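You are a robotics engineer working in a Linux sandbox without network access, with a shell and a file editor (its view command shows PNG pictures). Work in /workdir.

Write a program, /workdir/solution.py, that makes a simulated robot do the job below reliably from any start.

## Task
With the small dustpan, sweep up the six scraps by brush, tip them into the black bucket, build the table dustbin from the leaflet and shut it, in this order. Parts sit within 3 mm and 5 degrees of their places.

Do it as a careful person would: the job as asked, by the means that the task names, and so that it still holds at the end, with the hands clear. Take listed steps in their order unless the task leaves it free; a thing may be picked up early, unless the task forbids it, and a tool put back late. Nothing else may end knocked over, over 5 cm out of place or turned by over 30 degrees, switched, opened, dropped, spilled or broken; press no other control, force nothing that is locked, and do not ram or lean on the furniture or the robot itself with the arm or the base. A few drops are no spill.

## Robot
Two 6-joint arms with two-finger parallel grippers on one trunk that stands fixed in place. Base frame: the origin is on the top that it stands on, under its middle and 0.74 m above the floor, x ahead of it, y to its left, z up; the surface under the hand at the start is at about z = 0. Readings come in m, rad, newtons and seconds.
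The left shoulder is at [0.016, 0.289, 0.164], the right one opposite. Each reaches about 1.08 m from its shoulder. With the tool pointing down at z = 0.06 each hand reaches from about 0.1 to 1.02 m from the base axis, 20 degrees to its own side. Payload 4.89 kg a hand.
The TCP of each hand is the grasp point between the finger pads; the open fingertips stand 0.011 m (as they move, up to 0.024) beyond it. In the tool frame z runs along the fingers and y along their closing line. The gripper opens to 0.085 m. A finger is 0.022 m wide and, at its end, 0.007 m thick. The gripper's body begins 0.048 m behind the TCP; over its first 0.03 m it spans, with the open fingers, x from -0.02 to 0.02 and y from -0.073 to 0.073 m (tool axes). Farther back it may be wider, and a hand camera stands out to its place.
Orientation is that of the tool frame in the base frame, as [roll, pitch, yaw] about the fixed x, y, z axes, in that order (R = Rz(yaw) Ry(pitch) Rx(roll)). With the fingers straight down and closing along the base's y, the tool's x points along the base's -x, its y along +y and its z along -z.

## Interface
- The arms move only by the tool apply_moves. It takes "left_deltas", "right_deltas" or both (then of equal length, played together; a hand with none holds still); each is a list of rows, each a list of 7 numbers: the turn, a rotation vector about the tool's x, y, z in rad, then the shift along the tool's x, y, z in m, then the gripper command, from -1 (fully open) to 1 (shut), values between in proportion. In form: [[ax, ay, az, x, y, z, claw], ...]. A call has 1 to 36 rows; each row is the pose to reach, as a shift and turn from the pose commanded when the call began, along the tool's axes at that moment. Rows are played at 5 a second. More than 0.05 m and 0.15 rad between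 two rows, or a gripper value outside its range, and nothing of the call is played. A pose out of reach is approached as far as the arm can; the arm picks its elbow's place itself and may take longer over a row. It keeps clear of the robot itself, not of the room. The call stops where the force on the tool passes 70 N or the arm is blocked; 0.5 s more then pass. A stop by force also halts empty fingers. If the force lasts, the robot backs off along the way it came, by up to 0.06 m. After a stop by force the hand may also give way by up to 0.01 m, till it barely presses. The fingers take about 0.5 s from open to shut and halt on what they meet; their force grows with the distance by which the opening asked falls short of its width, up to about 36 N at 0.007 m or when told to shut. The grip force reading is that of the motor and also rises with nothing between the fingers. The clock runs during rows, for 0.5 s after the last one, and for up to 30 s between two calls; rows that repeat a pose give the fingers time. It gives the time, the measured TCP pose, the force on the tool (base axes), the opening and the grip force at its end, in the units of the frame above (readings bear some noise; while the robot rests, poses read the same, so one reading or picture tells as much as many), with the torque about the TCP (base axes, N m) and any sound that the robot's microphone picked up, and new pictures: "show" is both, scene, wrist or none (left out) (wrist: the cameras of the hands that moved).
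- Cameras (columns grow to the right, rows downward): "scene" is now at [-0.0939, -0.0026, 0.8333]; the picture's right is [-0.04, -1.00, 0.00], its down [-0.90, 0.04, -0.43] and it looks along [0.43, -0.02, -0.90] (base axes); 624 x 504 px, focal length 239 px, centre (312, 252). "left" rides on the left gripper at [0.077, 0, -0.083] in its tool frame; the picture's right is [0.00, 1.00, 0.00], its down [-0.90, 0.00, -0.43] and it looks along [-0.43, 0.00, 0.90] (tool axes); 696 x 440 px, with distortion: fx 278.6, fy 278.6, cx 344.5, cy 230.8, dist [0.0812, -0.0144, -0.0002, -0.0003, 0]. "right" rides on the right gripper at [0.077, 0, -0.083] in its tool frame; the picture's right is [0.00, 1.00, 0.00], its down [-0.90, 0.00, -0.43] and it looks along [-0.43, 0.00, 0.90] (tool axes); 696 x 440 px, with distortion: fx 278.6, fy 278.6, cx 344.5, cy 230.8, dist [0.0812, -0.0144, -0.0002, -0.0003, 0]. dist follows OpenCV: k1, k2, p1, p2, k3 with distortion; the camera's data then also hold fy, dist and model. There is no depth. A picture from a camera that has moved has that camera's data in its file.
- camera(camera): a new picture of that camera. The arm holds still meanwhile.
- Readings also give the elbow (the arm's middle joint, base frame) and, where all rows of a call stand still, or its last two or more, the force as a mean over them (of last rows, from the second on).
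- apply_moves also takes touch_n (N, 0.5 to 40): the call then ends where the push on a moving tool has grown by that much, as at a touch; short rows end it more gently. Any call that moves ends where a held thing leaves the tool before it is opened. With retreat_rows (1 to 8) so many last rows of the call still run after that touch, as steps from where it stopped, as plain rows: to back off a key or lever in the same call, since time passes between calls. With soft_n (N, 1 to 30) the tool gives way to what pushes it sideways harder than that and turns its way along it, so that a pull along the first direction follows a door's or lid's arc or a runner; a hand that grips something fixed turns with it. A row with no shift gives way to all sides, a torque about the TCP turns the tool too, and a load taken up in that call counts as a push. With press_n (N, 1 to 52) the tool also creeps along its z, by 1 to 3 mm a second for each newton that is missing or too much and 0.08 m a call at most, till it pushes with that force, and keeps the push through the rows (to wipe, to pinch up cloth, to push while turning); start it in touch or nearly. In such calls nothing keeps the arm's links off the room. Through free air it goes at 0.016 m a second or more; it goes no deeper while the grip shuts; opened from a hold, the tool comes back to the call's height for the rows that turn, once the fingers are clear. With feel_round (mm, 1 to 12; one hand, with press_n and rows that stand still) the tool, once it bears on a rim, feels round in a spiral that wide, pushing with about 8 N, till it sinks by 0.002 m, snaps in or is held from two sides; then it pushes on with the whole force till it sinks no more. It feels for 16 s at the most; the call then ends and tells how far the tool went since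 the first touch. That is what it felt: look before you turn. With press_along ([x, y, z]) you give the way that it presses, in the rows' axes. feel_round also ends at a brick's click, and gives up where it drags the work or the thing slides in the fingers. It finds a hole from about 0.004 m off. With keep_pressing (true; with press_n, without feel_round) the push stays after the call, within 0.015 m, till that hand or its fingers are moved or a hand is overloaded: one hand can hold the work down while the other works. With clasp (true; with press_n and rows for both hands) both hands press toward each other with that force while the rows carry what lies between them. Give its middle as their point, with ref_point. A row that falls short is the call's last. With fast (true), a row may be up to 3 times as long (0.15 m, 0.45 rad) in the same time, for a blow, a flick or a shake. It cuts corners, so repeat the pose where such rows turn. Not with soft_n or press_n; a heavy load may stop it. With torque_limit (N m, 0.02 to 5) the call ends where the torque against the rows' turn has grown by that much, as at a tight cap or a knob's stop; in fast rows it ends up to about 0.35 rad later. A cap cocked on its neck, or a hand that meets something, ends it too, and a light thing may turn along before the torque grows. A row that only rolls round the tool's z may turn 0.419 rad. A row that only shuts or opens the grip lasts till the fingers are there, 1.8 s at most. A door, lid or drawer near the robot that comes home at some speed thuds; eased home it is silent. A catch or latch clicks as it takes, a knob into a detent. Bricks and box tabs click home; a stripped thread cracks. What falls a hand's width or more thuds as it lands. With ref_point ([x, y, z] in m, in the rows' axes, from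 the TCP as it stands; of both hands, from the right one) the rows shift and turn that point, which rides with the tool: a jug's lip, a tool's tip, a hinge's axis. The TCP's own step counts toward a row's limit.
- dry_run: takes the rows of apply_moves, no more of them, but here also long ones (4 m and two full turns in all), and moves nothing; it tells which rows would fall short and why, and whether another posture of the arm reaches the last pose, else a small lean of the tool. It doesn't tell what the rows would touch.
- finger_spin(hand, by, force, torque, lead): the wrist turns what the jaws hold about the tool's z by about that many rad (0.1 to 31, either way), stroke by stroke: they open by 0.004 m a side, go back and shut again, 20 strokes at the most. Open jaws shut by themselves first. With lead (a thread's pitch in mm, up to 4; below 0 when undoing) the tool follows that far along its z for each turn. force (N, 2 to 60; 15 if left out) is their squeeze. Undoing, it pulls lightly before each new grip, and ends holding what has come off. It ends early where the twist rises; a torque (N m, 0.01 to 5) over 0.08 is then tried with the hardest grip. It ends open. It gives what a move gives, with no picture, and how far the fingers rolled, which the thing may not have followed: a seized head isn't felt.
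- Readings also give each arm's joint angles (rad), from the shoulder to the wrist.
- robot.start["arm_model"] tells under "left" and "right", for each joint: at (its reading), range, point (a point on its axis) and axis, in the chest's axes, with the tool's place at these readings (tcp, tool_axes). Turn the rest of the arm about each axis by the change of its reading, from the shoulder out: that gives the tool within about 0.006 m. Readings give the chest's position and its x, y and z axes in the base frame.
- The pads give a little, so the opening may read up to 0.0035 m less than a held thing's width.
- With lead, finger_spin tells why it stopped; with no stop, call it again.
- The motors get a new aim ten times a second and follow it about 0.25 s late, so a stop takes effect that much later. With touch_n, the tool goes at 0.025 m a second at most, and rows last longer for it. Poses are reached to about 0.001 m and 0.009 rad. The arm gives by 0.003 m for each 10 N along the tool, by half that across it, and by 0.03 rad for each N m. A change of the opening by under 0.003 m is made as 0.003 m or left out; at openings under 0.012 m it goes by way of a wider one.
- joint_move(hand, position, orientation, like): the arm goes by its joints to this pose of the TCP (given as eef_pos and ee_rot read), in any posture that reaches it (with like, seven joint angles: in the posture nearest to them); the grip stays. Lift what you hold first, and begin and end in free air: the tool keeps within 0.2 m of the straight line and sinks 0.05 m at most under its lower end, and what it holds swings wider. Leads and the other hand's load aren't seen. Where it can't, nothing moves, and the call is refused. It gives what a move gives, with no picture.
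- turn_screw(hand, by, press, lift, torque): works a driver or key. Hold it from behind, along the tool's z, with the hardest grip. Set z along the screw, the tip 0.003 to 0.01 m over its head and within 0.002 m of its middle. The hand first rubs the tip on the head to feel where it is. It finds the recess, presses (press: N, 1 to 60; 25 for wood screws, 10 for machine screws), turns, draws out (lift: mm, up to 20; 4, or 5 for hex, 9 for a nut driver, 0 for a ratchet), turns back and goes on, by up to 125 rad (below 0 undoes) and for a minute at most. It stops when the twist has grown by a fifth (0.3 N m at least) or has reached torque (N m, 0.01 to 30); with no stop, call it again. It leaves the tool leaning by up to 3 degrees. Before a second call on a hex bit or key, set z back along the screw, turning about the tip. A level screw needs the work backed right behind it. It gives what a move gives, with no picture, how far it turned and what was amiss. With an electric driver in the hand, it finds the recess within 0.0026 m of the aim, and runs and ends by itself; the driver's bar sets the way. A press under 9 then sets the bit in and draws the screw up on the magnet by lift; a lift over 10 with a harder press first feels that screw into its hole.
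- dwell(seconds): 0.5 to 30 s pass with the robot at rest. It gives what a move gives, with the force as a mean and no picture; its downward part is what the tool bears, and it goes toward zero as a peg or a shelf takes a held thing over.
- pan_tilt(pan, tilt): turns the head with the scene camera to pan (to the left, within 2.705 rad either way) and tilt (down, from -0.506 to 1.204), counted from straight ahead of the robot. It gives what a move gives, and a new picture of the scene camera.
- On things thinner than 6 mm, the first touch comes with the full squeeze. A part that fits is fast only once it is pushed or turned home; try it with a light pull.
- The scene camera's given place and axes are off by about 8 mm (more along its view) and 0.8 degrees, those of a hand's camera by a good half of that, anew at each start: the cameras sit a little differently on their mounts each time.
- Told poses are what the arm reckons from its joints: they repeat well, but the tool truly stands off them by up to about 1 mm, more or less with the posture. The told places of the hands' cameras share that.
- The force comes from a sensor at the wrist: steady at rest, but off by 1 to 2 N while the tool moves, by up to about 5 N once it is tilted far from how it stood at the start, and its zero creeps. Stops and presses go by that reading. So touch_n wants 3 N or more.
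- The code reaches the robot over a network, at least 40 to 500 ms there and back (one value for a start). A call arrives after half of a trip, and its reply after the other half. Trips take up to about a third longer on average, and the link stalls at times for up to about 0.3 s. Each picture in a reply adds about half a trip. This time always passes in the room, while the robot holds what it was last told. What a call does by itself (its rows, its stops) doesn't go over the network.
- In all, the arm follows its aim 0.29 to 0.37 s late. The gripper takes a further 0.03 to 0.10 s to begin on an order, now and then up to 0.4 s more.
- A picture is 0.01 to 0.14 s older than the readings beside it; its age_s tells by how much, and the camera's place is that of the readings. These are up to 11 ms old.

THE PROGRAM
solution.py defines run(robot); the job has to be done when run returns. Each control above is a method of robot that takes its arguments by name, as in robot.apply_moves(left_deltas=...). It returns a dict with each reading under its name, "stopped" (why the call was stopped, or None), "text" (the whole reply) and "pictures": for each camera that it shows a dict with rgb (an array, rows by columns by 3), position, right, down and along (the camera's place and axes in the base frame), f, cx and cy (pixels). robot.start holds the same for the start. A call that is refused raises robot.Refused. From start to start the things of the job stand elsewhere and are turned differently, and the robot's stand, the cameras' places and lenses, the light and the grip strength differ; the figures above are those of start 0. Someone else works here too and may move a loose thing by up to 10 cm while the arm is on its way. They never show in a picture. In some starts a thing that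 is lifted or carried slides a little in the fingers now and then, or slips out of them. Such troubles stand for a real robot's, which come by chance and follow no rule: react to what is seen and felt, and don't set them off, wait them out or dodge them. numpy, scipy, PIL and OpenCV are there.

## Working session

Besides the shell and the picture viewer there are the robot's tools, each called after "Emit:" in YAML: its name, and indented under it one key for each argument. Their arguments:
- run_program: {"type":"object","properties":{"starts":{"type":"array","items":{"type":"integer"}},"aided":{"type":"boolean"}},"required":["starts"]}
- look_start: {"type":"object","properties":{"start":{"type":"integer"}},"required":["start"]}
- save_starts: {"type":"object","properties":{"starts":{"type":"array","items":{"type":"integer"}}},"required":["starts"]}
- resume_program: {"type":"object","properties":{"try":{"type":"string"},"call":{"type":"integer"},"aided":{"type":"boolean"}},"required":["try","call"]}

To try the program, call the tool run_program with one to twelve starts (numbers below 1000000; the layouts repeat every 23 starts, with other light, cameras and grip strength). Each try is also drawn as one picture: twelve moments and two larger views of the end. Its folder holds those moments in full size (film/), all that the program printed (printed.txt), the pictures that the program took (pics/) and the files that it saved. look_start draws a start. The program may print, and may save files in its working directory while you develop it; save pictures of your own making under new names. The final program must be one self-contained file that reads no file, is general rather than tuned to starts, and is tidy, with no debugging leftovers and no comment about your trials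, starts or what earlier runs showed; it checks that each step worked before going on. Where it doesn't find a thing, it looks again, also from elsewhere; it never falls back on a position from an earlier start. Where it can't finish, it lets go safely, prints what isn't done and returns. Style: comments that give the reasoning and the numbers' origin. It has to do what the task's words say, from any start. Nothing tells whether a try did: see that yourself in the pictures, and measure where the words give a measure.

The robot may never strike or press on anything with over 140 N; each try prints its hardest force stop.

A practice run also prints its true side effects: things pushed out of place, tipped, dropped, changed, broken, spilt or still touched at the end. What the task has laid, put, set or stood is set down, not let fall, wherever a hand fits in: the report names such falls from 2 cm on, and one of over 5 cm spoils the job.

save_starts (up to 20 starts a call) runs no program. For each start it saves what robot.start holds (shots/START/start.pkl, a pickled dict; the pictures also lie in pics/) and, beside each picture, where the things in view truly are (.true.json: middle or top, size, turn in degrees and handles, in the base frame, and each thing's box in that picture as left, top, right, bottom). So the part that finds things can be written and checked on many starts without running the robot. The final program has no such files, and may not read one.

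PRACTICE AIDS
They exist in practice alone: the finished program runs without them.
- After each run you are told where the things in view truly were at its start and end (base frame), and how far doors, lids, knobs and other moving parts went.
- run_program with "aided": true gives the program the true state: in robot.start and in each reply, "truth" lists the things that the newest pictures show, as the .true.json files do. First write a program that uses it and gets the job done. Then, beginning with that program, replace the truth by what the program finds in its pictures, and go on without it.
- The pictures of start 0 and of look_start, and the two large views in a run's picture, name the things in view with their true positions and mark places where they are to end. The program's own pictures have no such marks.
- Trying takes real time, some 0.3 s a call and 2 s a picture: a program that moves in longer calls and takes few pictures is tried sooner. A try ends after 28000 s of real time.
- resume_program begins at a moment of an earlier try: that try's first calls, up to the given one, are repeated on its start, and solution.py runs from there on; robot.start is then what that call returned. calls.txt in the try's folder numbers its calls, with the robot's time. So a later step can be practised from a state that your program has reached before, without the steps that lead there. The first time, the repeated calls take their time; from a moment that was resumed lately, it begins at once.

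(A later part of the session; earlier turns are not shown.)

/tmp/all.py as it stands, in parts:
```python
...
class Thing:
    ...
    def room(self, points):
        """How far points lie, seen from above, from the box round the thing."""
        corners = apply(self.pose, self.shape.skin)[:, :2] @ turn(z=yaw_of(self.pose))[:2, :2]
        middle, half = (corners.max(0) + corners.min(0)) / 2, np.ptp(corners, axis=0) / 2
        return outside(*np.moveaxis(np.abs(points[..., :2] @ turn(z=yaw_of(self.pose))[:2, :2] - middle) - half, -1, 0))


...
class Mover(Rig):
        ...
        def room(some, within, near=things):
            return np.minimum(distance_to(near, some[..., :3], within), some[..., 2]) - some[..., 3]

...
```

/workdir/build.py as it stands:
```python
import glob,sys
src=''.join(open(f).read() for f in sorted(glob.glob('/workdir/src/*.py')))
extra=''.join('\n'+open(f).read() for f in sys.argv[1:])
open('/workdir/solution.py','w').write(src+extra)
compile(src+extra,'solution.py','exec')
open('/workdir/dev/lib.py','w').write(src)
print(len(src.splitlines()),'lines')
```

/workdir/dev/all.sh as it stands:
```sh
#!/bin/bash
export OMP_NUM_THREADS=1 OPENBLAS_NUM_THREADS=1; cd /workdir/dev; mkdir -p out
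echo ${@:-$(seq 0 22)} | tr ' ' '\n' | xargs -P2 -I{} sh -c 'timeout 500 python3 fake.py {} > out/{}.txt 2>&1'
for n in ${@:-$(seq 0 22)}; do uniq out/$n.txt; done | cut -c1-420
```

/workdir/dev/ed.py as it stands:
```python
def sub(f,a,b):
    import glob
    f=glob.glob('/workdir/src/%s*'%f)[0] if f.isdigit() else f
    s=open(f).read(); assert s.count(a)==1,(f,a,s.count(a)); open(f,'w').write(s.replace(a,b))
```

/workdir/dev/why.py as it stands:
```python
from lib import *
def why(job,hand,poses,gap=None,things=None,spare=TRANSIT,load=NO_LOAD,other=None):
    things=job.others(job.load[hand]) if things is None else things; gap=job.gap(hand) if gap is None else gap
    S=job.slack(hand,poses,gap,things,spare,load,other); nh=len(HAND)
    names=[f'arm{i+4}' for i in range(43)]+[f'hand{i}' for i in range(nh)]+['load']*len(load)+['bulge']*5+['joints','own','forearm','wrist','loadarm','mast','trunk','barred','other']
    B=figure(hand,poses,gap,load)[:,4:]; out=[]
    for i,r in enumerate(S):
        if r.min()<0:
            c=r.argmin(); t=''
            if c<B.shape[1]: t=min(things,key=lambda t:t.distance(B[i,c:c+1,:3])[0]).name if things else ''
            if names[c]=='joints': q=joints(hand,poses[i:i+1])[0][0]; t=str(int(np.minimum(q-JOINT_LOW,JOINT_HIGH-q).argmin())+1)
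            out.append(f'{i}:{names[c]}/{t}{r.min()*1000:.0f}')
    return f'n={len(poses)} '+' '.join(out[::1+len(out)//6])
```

```bash
cd /workdir; for i in $(seq 1 56); do [ -s dev/out/all_a.txt ] && break; sleep 10; done; cat dev/out/all_a.txt; for n in 17 11 20 12 0 1 2 3; do echo "-- $n"; uniq dev/out/$n.txt | cut -c1-300; done
```

```text
-- 17
--- 17
-- 11
--- 11
-- 20
--- 20
-- 12
--- 12
-- 0
--- 0
227s calls 533 rows 5553 pics 162 strokes 4 site 0.24 0.02 -110 pan:l0/0 brush:r15/15 bucket:l3/3 pan:r30/42 pan:l0/0 plinth:l0/0 roll:r0/0 roll:l0/0 pod:l0/0 shell:l0/0 bucket:r3/3 hoop:l0/0 collar:l0/0 hook:r15/15 comb:r12/15 label:r30/60 label:r0/0
-- 1
--- 1
173s calls 550 rows 5552 pics 173 strokes 6 site 0.30 0.00 -90 pan:r15/15 brush:r0/0 bucket:l15/15 pan:r30/42 plinth:l15/15 roll:r0/0 roll:l0/0 pod:l30/30 pod:l0/0 shell:l0/0 bucket:r3/3 hoop:l0/0 collar:l0/0 hook:r0/0 comb:l18/18 comb:l42/0 label:r45/45 label:r0/0
-- 2
--- 2
186s calls 572 rows 5590 pics 181 strokes 6 site 0.20 0.00 -110 roll:r0/0 label:r0/0 pan:l15/15 brush:r15/15 bucket:l3/3 pan:r0/72 pan:l15/15 plinth:r0/0 roll:r0/0 roll:l0/0 pod:l0/0 shell:l0/0 bucket:r3/3 hoop:l0/0 collar:l0/0 hook:r0/0 comb:r15/15 label:r0/0 label:r45/45 label:r0/0
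-- 3
--- 3
  HIT left ['travel', 'put', 'carry', '<lambda>'] n=15 0:other/-14 1:other/-7 2:other/-0
179s calls 531 rows 5368 pics 176 strokes 6 site 0.28 0.02 -90 pan:l0/0 brush:r14/15 bucket:l15/15 pan:r30/42 pan:r30/30 shell:r0/0 plinth:l0/0 roll:l0/0 roll:l0/0 pod:r1/0 shell:r0/0 bucket:r3/3 hoop:l0/0 collar:l0/0 hook:l13/15 comb:r15/15 label:r0/0 label:r45/45 label:r0/0
```

```bash
cd /workdir; ps aux | grep fake.py | head -5; uptime; ls -la dev/out/{17,11,20,12}.txt; tail -40 dev/fake.py
```

```text
agent    22098  0.0  0.0   3660  2412 ?        S    13:32   0:00 xargs -P2 -I{} sh -c timeout 500 python3 fake.py {} > out/{}.txt 2>&1
agent    22268  0.0  0.1   5260  4220 ?        S    13:41   0:00 sh -c timeout 500 python3 fake.py 20 > out/20.txt 2>&1
agent    22269  0.0  0.1   5260  4136 ?        S    13:41   0:00 sh -c timeout 500 python3 fake.py 12 > out/12.txt 2>&1
agent    22270  0.0  0.0   7696  3288 ?        S    13:41   0:00 timeout 500 python3 fake.py 20
agent    22271  0.0  0.0   7696  3252 ?        S    13:41   0:00 timeout 500 python3 fake.py 12
 13:43:04 up 20:14,  0 users,  load average: 2.01, 1.80, 1.08
-rw-r--r-- 1 agent agent 7 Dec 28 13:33 dev/out/11.txt
-rw-r--r-- 1 agent agent 7 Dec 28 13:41 dev/out/12.txt
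-rw-r--r-- 1 agent agent 7 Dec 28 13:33 dev/out/17.txt
-rw-r--r-- 1 agent agent 7 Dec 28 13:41 dev/out/20.txt
            SN={id(v):n for n,v in vars(lib).items() if isinstance(v,Shape)}
            ROUTES.append(dict(n=s.n,name=s.load[hand].name,hand=hand,start=s.pose(hand),goal=goal,gap=s.gap(hand),things=[(t.name,SN.get(id(t.shape)),t.pose.copy()) for t in s.others(s.load[hand])],load=s.load_points(hand),other=other_arm,legs=r))
        return r
    def let_go(s,h,g): s.robot.width[h]=0; super().let_go(h,g)
    def send(s,steps,**o):
        st=super().send(steps,**o); h,P=s.robot.path
        if len(steps)==1 and apart(P[0],P[-1])[0]>0.001:
            Q=lines(P,0.015); ts=[t for t in s.others(s.load[h]) if t.name!='scrap']; f=sys._getframe(1); fs=[]
            while f: fs.append(f.f_code.co_name); f=f.f_back
            if 'run_legs' in fs:
                S=s.slack(h,Q,s.gap(h),ts,0,s.load_points(h),s.balls(OTHER[h])[0])
                if S[:,:-9].min()<-0.006 or S[:,-9:].min()<-0.012: print('  HIT',h,fs[3:7],why(s,h,Q,s.gap(h),ts,0,s.load_points(h),s.balls(OTHER[h])[0])[:150])
        if s.load[h] and s.load[h].name=='brush' and len(s.true):
            B=P@s.hold[h]
            if B[:,2,3].max()<0.008 and apart(B[0],B[-1])[0]>0.02:
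                B=lines(B,0.003); sg=np.sign((B[-1,:3,3]-B[0,:3,3])@B[len(B)//2,:3,1]); s.strokes+=1
                rows=np.array([(b[0,3],b[1,3],yaw_of(b)+(sg<0)*math.pi) for b in B])
                s.true=np.c_[brushed(s.true[None,:,:2],rows[None])[0],np.zeros(len(s.true))]
                L=apply(inverse(s.named('pan').pose),s.true); s.true=s.true[~((L[:,1]>0.01)&(np.abs(L[:,0])<0.055))]
        return st
import os
_steps=lib.steps_of
def steps_of(job):
    S=list(_steps(job).items()); part=os.environ.get('PART','')
    return dict(S[:2] if part=='s' else S[:1]+[('x',lambda:setattr(job,'things',job.others(*job.scraps())))]+S[2:] if part=='b' else S)
lib.steps_of=steps_of
_p=print
lib.print=lambda t:_p(t.split(' Not done')[0])
lib.traced=lambda *a:([],[])
lib.mount_error=lambda v:np.eye(4); lib.Chart=lambda *a,**k:None
lib.fit=lambda t,*a,**k:(1-abs(tilt_of(t.pose))*(t.name=='lid'),100)
if __name__=='__main__':
  for n in map(int,sys.argv[1:]):
    t0=time.time(); r=Robot(n); J=[]; lib.Builder=lambda robot:(J.append(Job(robot,n)),J[0])[1]
    print(f'--- {n}',flush=True)
    try: lib.run(r)
    except Exception: traceback.print_exc(limit=-3,file=sys.stdout)
    pickle.dump(ROUTES,open(f'/workdir/dev/out/r{n}.pkl','wb'))
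    j=J[0]; pickle.dump([(t.name,t.pose) for t in j.things],open(f'/workdir/dev/out/e{n}.pkl','wb')); p=j.named('plinth').pose
    print(f'{time.time()-t0:.0f}s calls {r.calls} rows {r.rows} pics {j.pics} strokes {j.strokes} site {p[0,3]:.2f} {p[1,3]:.2f} {yaw_of(p)/DEG:.0f}',*j.picks,flush=True)
```

```bash
cd /workdir; pkill xargs; pkill -f fake.py; python3 build.py dev/x_log.py; cd dev; export OMP_NUM_THREADS=1 OPENBLAS_NUM_THREADS=1; cat > t_6.py <<'E'
import sys,faulthandler,runpy
faulthandler.dump_traceback_later(20,repeat=True)
sys.argv=['fake.py']+sys.argv[1:]
runpy.run_path('fake.py',run_name='__main__')
E
(timeout 65 python3 -u t_6.py 11 > out/11.txt 2>&1 &); PART=b timeout 65 python3 -u t_6.py 17 > out/17.txt 2>&1; sleep 1; for n in 11 17; do cat out/$n.txt | grep -v "runpy\|Thread\|t_6" | sed 's/.*line \([0-9]*\) in /\1:/' | tr '\n' ' ' | sed 's/Timeout/\nT/g' | cut -c1-700; echo; done
```

```text
2974 lines
--- 11 
T (0:00:20)! 117:dot 253:ball_gaps 1352:slack 1362:check 1415:vias 1401:route 1852:best_way 1860:effort 2507:plan_sweep 2657:set_up 2287:persist 2678:sweep 2970:<lambda> 2287:persist 2970:run 95:<module> 
T (0:00:20)! 47:_amin 488:distance 626:distance_to 1338:room 1348:slack 1362:check 1373:free 1394:route 1852:best_way 1860:effort 2507:plan_sweep 2657:set_up 2287:persist 2678:sweep 2970:<lambda> 2287:persist 2970:run 95:<module> 
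T (0:00:20)! 493:outside 488:distance 626:distance_to 1338:room 1348:slack 1811:costs 1836:ways 1849:best_way 1860:effort 2507:plan_sweep 2657:set_up 2287:persist 2678:sweep 2970:<lambda> 2287:persist 2970:run 95:<module> 

--- 17 
T (0:00:20)! 379:_unique1d 340:unique 606:points 1854:best_way 1944:<genexpr> 1944:stage 46:stage 1976:take 2264:carry 2271:<lambda> 2287:persist 2271:bring 2799:lay_plinth 2953:<lambda> 2287:persist 2953:<lambda> 2970:<lambda> 2287:persist 2970:run 95:<module> 
T (0:00:20)! 1694:cross 158:joints 228:figure 1331:slack 1362:check 1373:free 1394:route 1852:best_way 1941:leads_on 1950:stage 46:stage 1976:take 2264:carry 2271:<lambda> 2287:persist 2271:bring 2799:lay_plinth 2953:<lambda> 2287:persist 2953:<lambda> 2970:<lambda> 2287:persist 2970:run 95:<module> 
T (0:00:20)! 254:ball_gaps 1352:slack 1362:check 1415:vias 1401:route 1852:best_way 1941:leads_on 1950:stage 46:stage 1976:take 2264:carry 2271:<lambda> 2287:persist 2271:bring 2799:lay_plinth 2953:<lambda> 2287:persist 2953:<lambda> 2970:<lambda> 2287:persist 2970:run 95:<module> Trouble: no hand can take the plinth as it is needed. 
```

```bash
cd /workdir/dev; python3 - <<'E'
from ed import sub
sub('60','room(hands, 0.06) - spare - rough, room(loads, 0.03) - 1.7 * spare,\n            bulge,','room(hands, 0.06) - spare - rough,\n            room(loads, 0.03 + loads[..., 3].max(initial=0)) - 1.7 * spare, bulge,')
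E
cd ..; python3 build.py dev/x_log.py; sed -i 's/timeout 500 python3 fake/timeout 400 python3 -u fake/' dev/all.sh; dev/all.sh 17 11 20 12
```

```text
2974 lines
--- 17
167s calls 540 rows 5342 pics 168 strokes 4 site 0.20 0.08 -90 hook:r0/0 pan:r15/15 brush:r2/0 bucket:l45/45 pan:r45/27 pan:r15/15 plinth:l0/0 roll:r0/0 roll:l0/0 pod:l0/0 shell:l0/0 bucket:r3/3 hoop:l0/0 collar:l0/0 hook:r15/15 comb:l15/15 label:r45/45 label:r15/15
--- 11
187s calls 547 rows 5303 pics 174 strokes 7 site 0.24 0.00 -90 roll:r0/0 pan:r15/15 brush:r2/0 bucket:l15/15 pan:r30/42 plinth:l0/0 roll:r0/0 roll:l0/0 pod:l14/15 pod:l0/0 shell:l0/0 bucket:r3/3 hoop:l0/0 collar:l0/0 hook:r3/0 comb:r15/15 label:r61/30 label:r0/0
--- 20
Trouble: the right hand finds no way to [ 0.16 -0.1   0.22].
179s calls 557 rows 5285 pics 180 strokes 4 site 0.24 -0.10 -90 hook:r15/15 pan:r0/0 brush:r0/0 bucket:l3/3 pan:r30/42 pan:r0/0 plinth:r0/0 roll:r0/0 roll:r0/0 pod:r2/0 shell:l0/0 bucket:r3/3 hoop:r0/0 collar:l0/0 hook:r15/15 comb:r0/0 label:r30/60 label:r15/15 label:r15/15 label:r15/15
--- 12
194s calls 535 rows 5196 pics 174 strokes 7 site 0.24 -0.02 -90 pod:r1/0 pan:r17/15 brush:r30/30 bucket:l3/3 pan:r30/42 plinth:r0/0 roll:r0/0 roll:r30/0 pod:r0/0 shell:l0/0 bucket:r3/3 hoop:l0/0 collar:l0/0 hook:r15/15 comb:r13/15 label:r0/0 label:r45/45 label:r0/0
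```

```bash
cd /workdir; dev/all.sh 14 15 16 18 19 21
```

```text
--- 14
178s calls 563 rows 5788 pics 187 strokes 6 site 0.28 -0.02 -90 roll:r15/15 pod:l0/0 pan:l30/30 brush:r15/15 bucket:l3/3 pan:l30/42 pan:l0/0 plinth:r0/0 roll:r30/0 roll:l0/0 pod:l0/0 shell:l0/0 bucket:l3/3 hoop:l0/0 collar:l1/0 hook:r0/0 comb:r15/15 comb:r15/15 label:l0/0 label:l45/45 label:l0/0
--- 15
154s calls 555 rows 5472 pics 172 strokes 7 site 0.30 -0.04 -90 plinth:r30/30 pan:r15/15 brush:r0/0 pan:l0/72 pan:r0/0 plinth:r0/0 roll:r0/0 roll:l0/0 pod:l0/0 shell:l6/0 bucket:l3/3 hoop:l0/0 collar:l2/0 hook:r15/15 comb:r12/15 label:l0/0 label:l45/45 label:l0/0
--- 16
182s calls 528 rows 5076 pics 178 strokes 5 site 0.26 -0.06 -90 hook:r0/0 pan:r15/15 brush:r44/45 bucket:l3/3 pan:r30/42 pan:r15/15 comb:r0/0 plinth:r0/0 roll:r0/0 roll:r30/0 pod:r0/0 shell:r0/0 bucket:l3/3 hoop:r0/0 collar:l0/0 hook:r15/15 comb:r15/15 label:r0/0 label:r45/45 label:r0/0
--- 18
171s calls 575 rows 5740 pics 177 strokes 7 site 0.27 0.02 -92 roll:r0/0 pan:r30/30 brush:r1/0 bucket:r3/3 pan:r30/42 pan:l0/0 roll:r0/0 roll:r0/0 pod:l15/15 pod:l0/0 shell:l0/0 bucket:r3/3 hoop:l0/0 collar:l0/0 hook:r0/0 comb:r15/15 label:r0/0 label:r60/30 label:r0/0
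--- 19
Trouble: the left hand finds no way to [0.12 0.   0.21].
Trouble: the left hand finds no way to [0.12 0.   0.22].
216s calls 671 rows 6814 pics 204 strokes 6 site 0.20 0.00 -90 roll:r15/15 pod:r1/0 pan:l0/0 brush:r3/0 bucket:l15/15 pan:r45/27 pan:l0/0 roll:l0/0 plinth:r0/0 roll:r0/0 roll:l0/0 pod:r0/0 shell:l0/0 bucket:r3/3 hoop:l0/0 collar:l2/0 hook:r15/15 comb:r15/15 comb:r15/15 label:l15/15 label:l45/45 label:l0/0 label:l0/0 label:r15/15
--- 21
130s calls 569 rows 5921 pics 177 strokes 6 site 0.26 0.00 -90 plinth:r0/0 roll:r15/15 pan:l15/15 brush:r2/0 bucket:l3/3 pan:r0/72 pan:l15/15 plinth:r0/0 roll:l0/0 roll:l0/0 pod:r0/0 shell:l0/0 bucket:r3/3 hoop:l0/0 collar:l2/0 hook:r15/15 comb:r0/0 label:r45/45 label:r0/0
```

```bash
cd /workdir; ps aux | grep -c "fake.py"; diff -r src src_065 | grep -c '^[<>]'; ls runs | tail -2; tail -3 solution.py
```

```text
1
38
065_start58
065_start59
    except (Trouble,Stuck) as e: print('Stopped:',e)
    except Exception: L(_tb.format_exc()); print('CRASH')
    job.stand_clear(); L(f'END real {_time.time()-_S["t0"]:.0f}s cpu {_time.process_time():.0f} rss {__import__("resource").getrusage(0).ru_maxrss//1000}')
```

```bash
cd /workdir; python3 build.py; cp -r src src_066; cp solution.py solution_066.py; tail -12 solution.py; grep -c "open(\|pickle\|json" solution.py
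```

```text
2974 lines


def run(robot):
    job = Builder(robot)
    steps = steps_of(job)
    try:
        for what, step in list(steps.items()):
            job.persist(lambda _: step(), 2)
            del steps[what]
    except Exception as trouble:      # whatever it was, the hands have to let go safely
        print(f"Stopped: {trouble}. Not done: {'; '.join(steps)}.")
    job.stand_clear()
0
```

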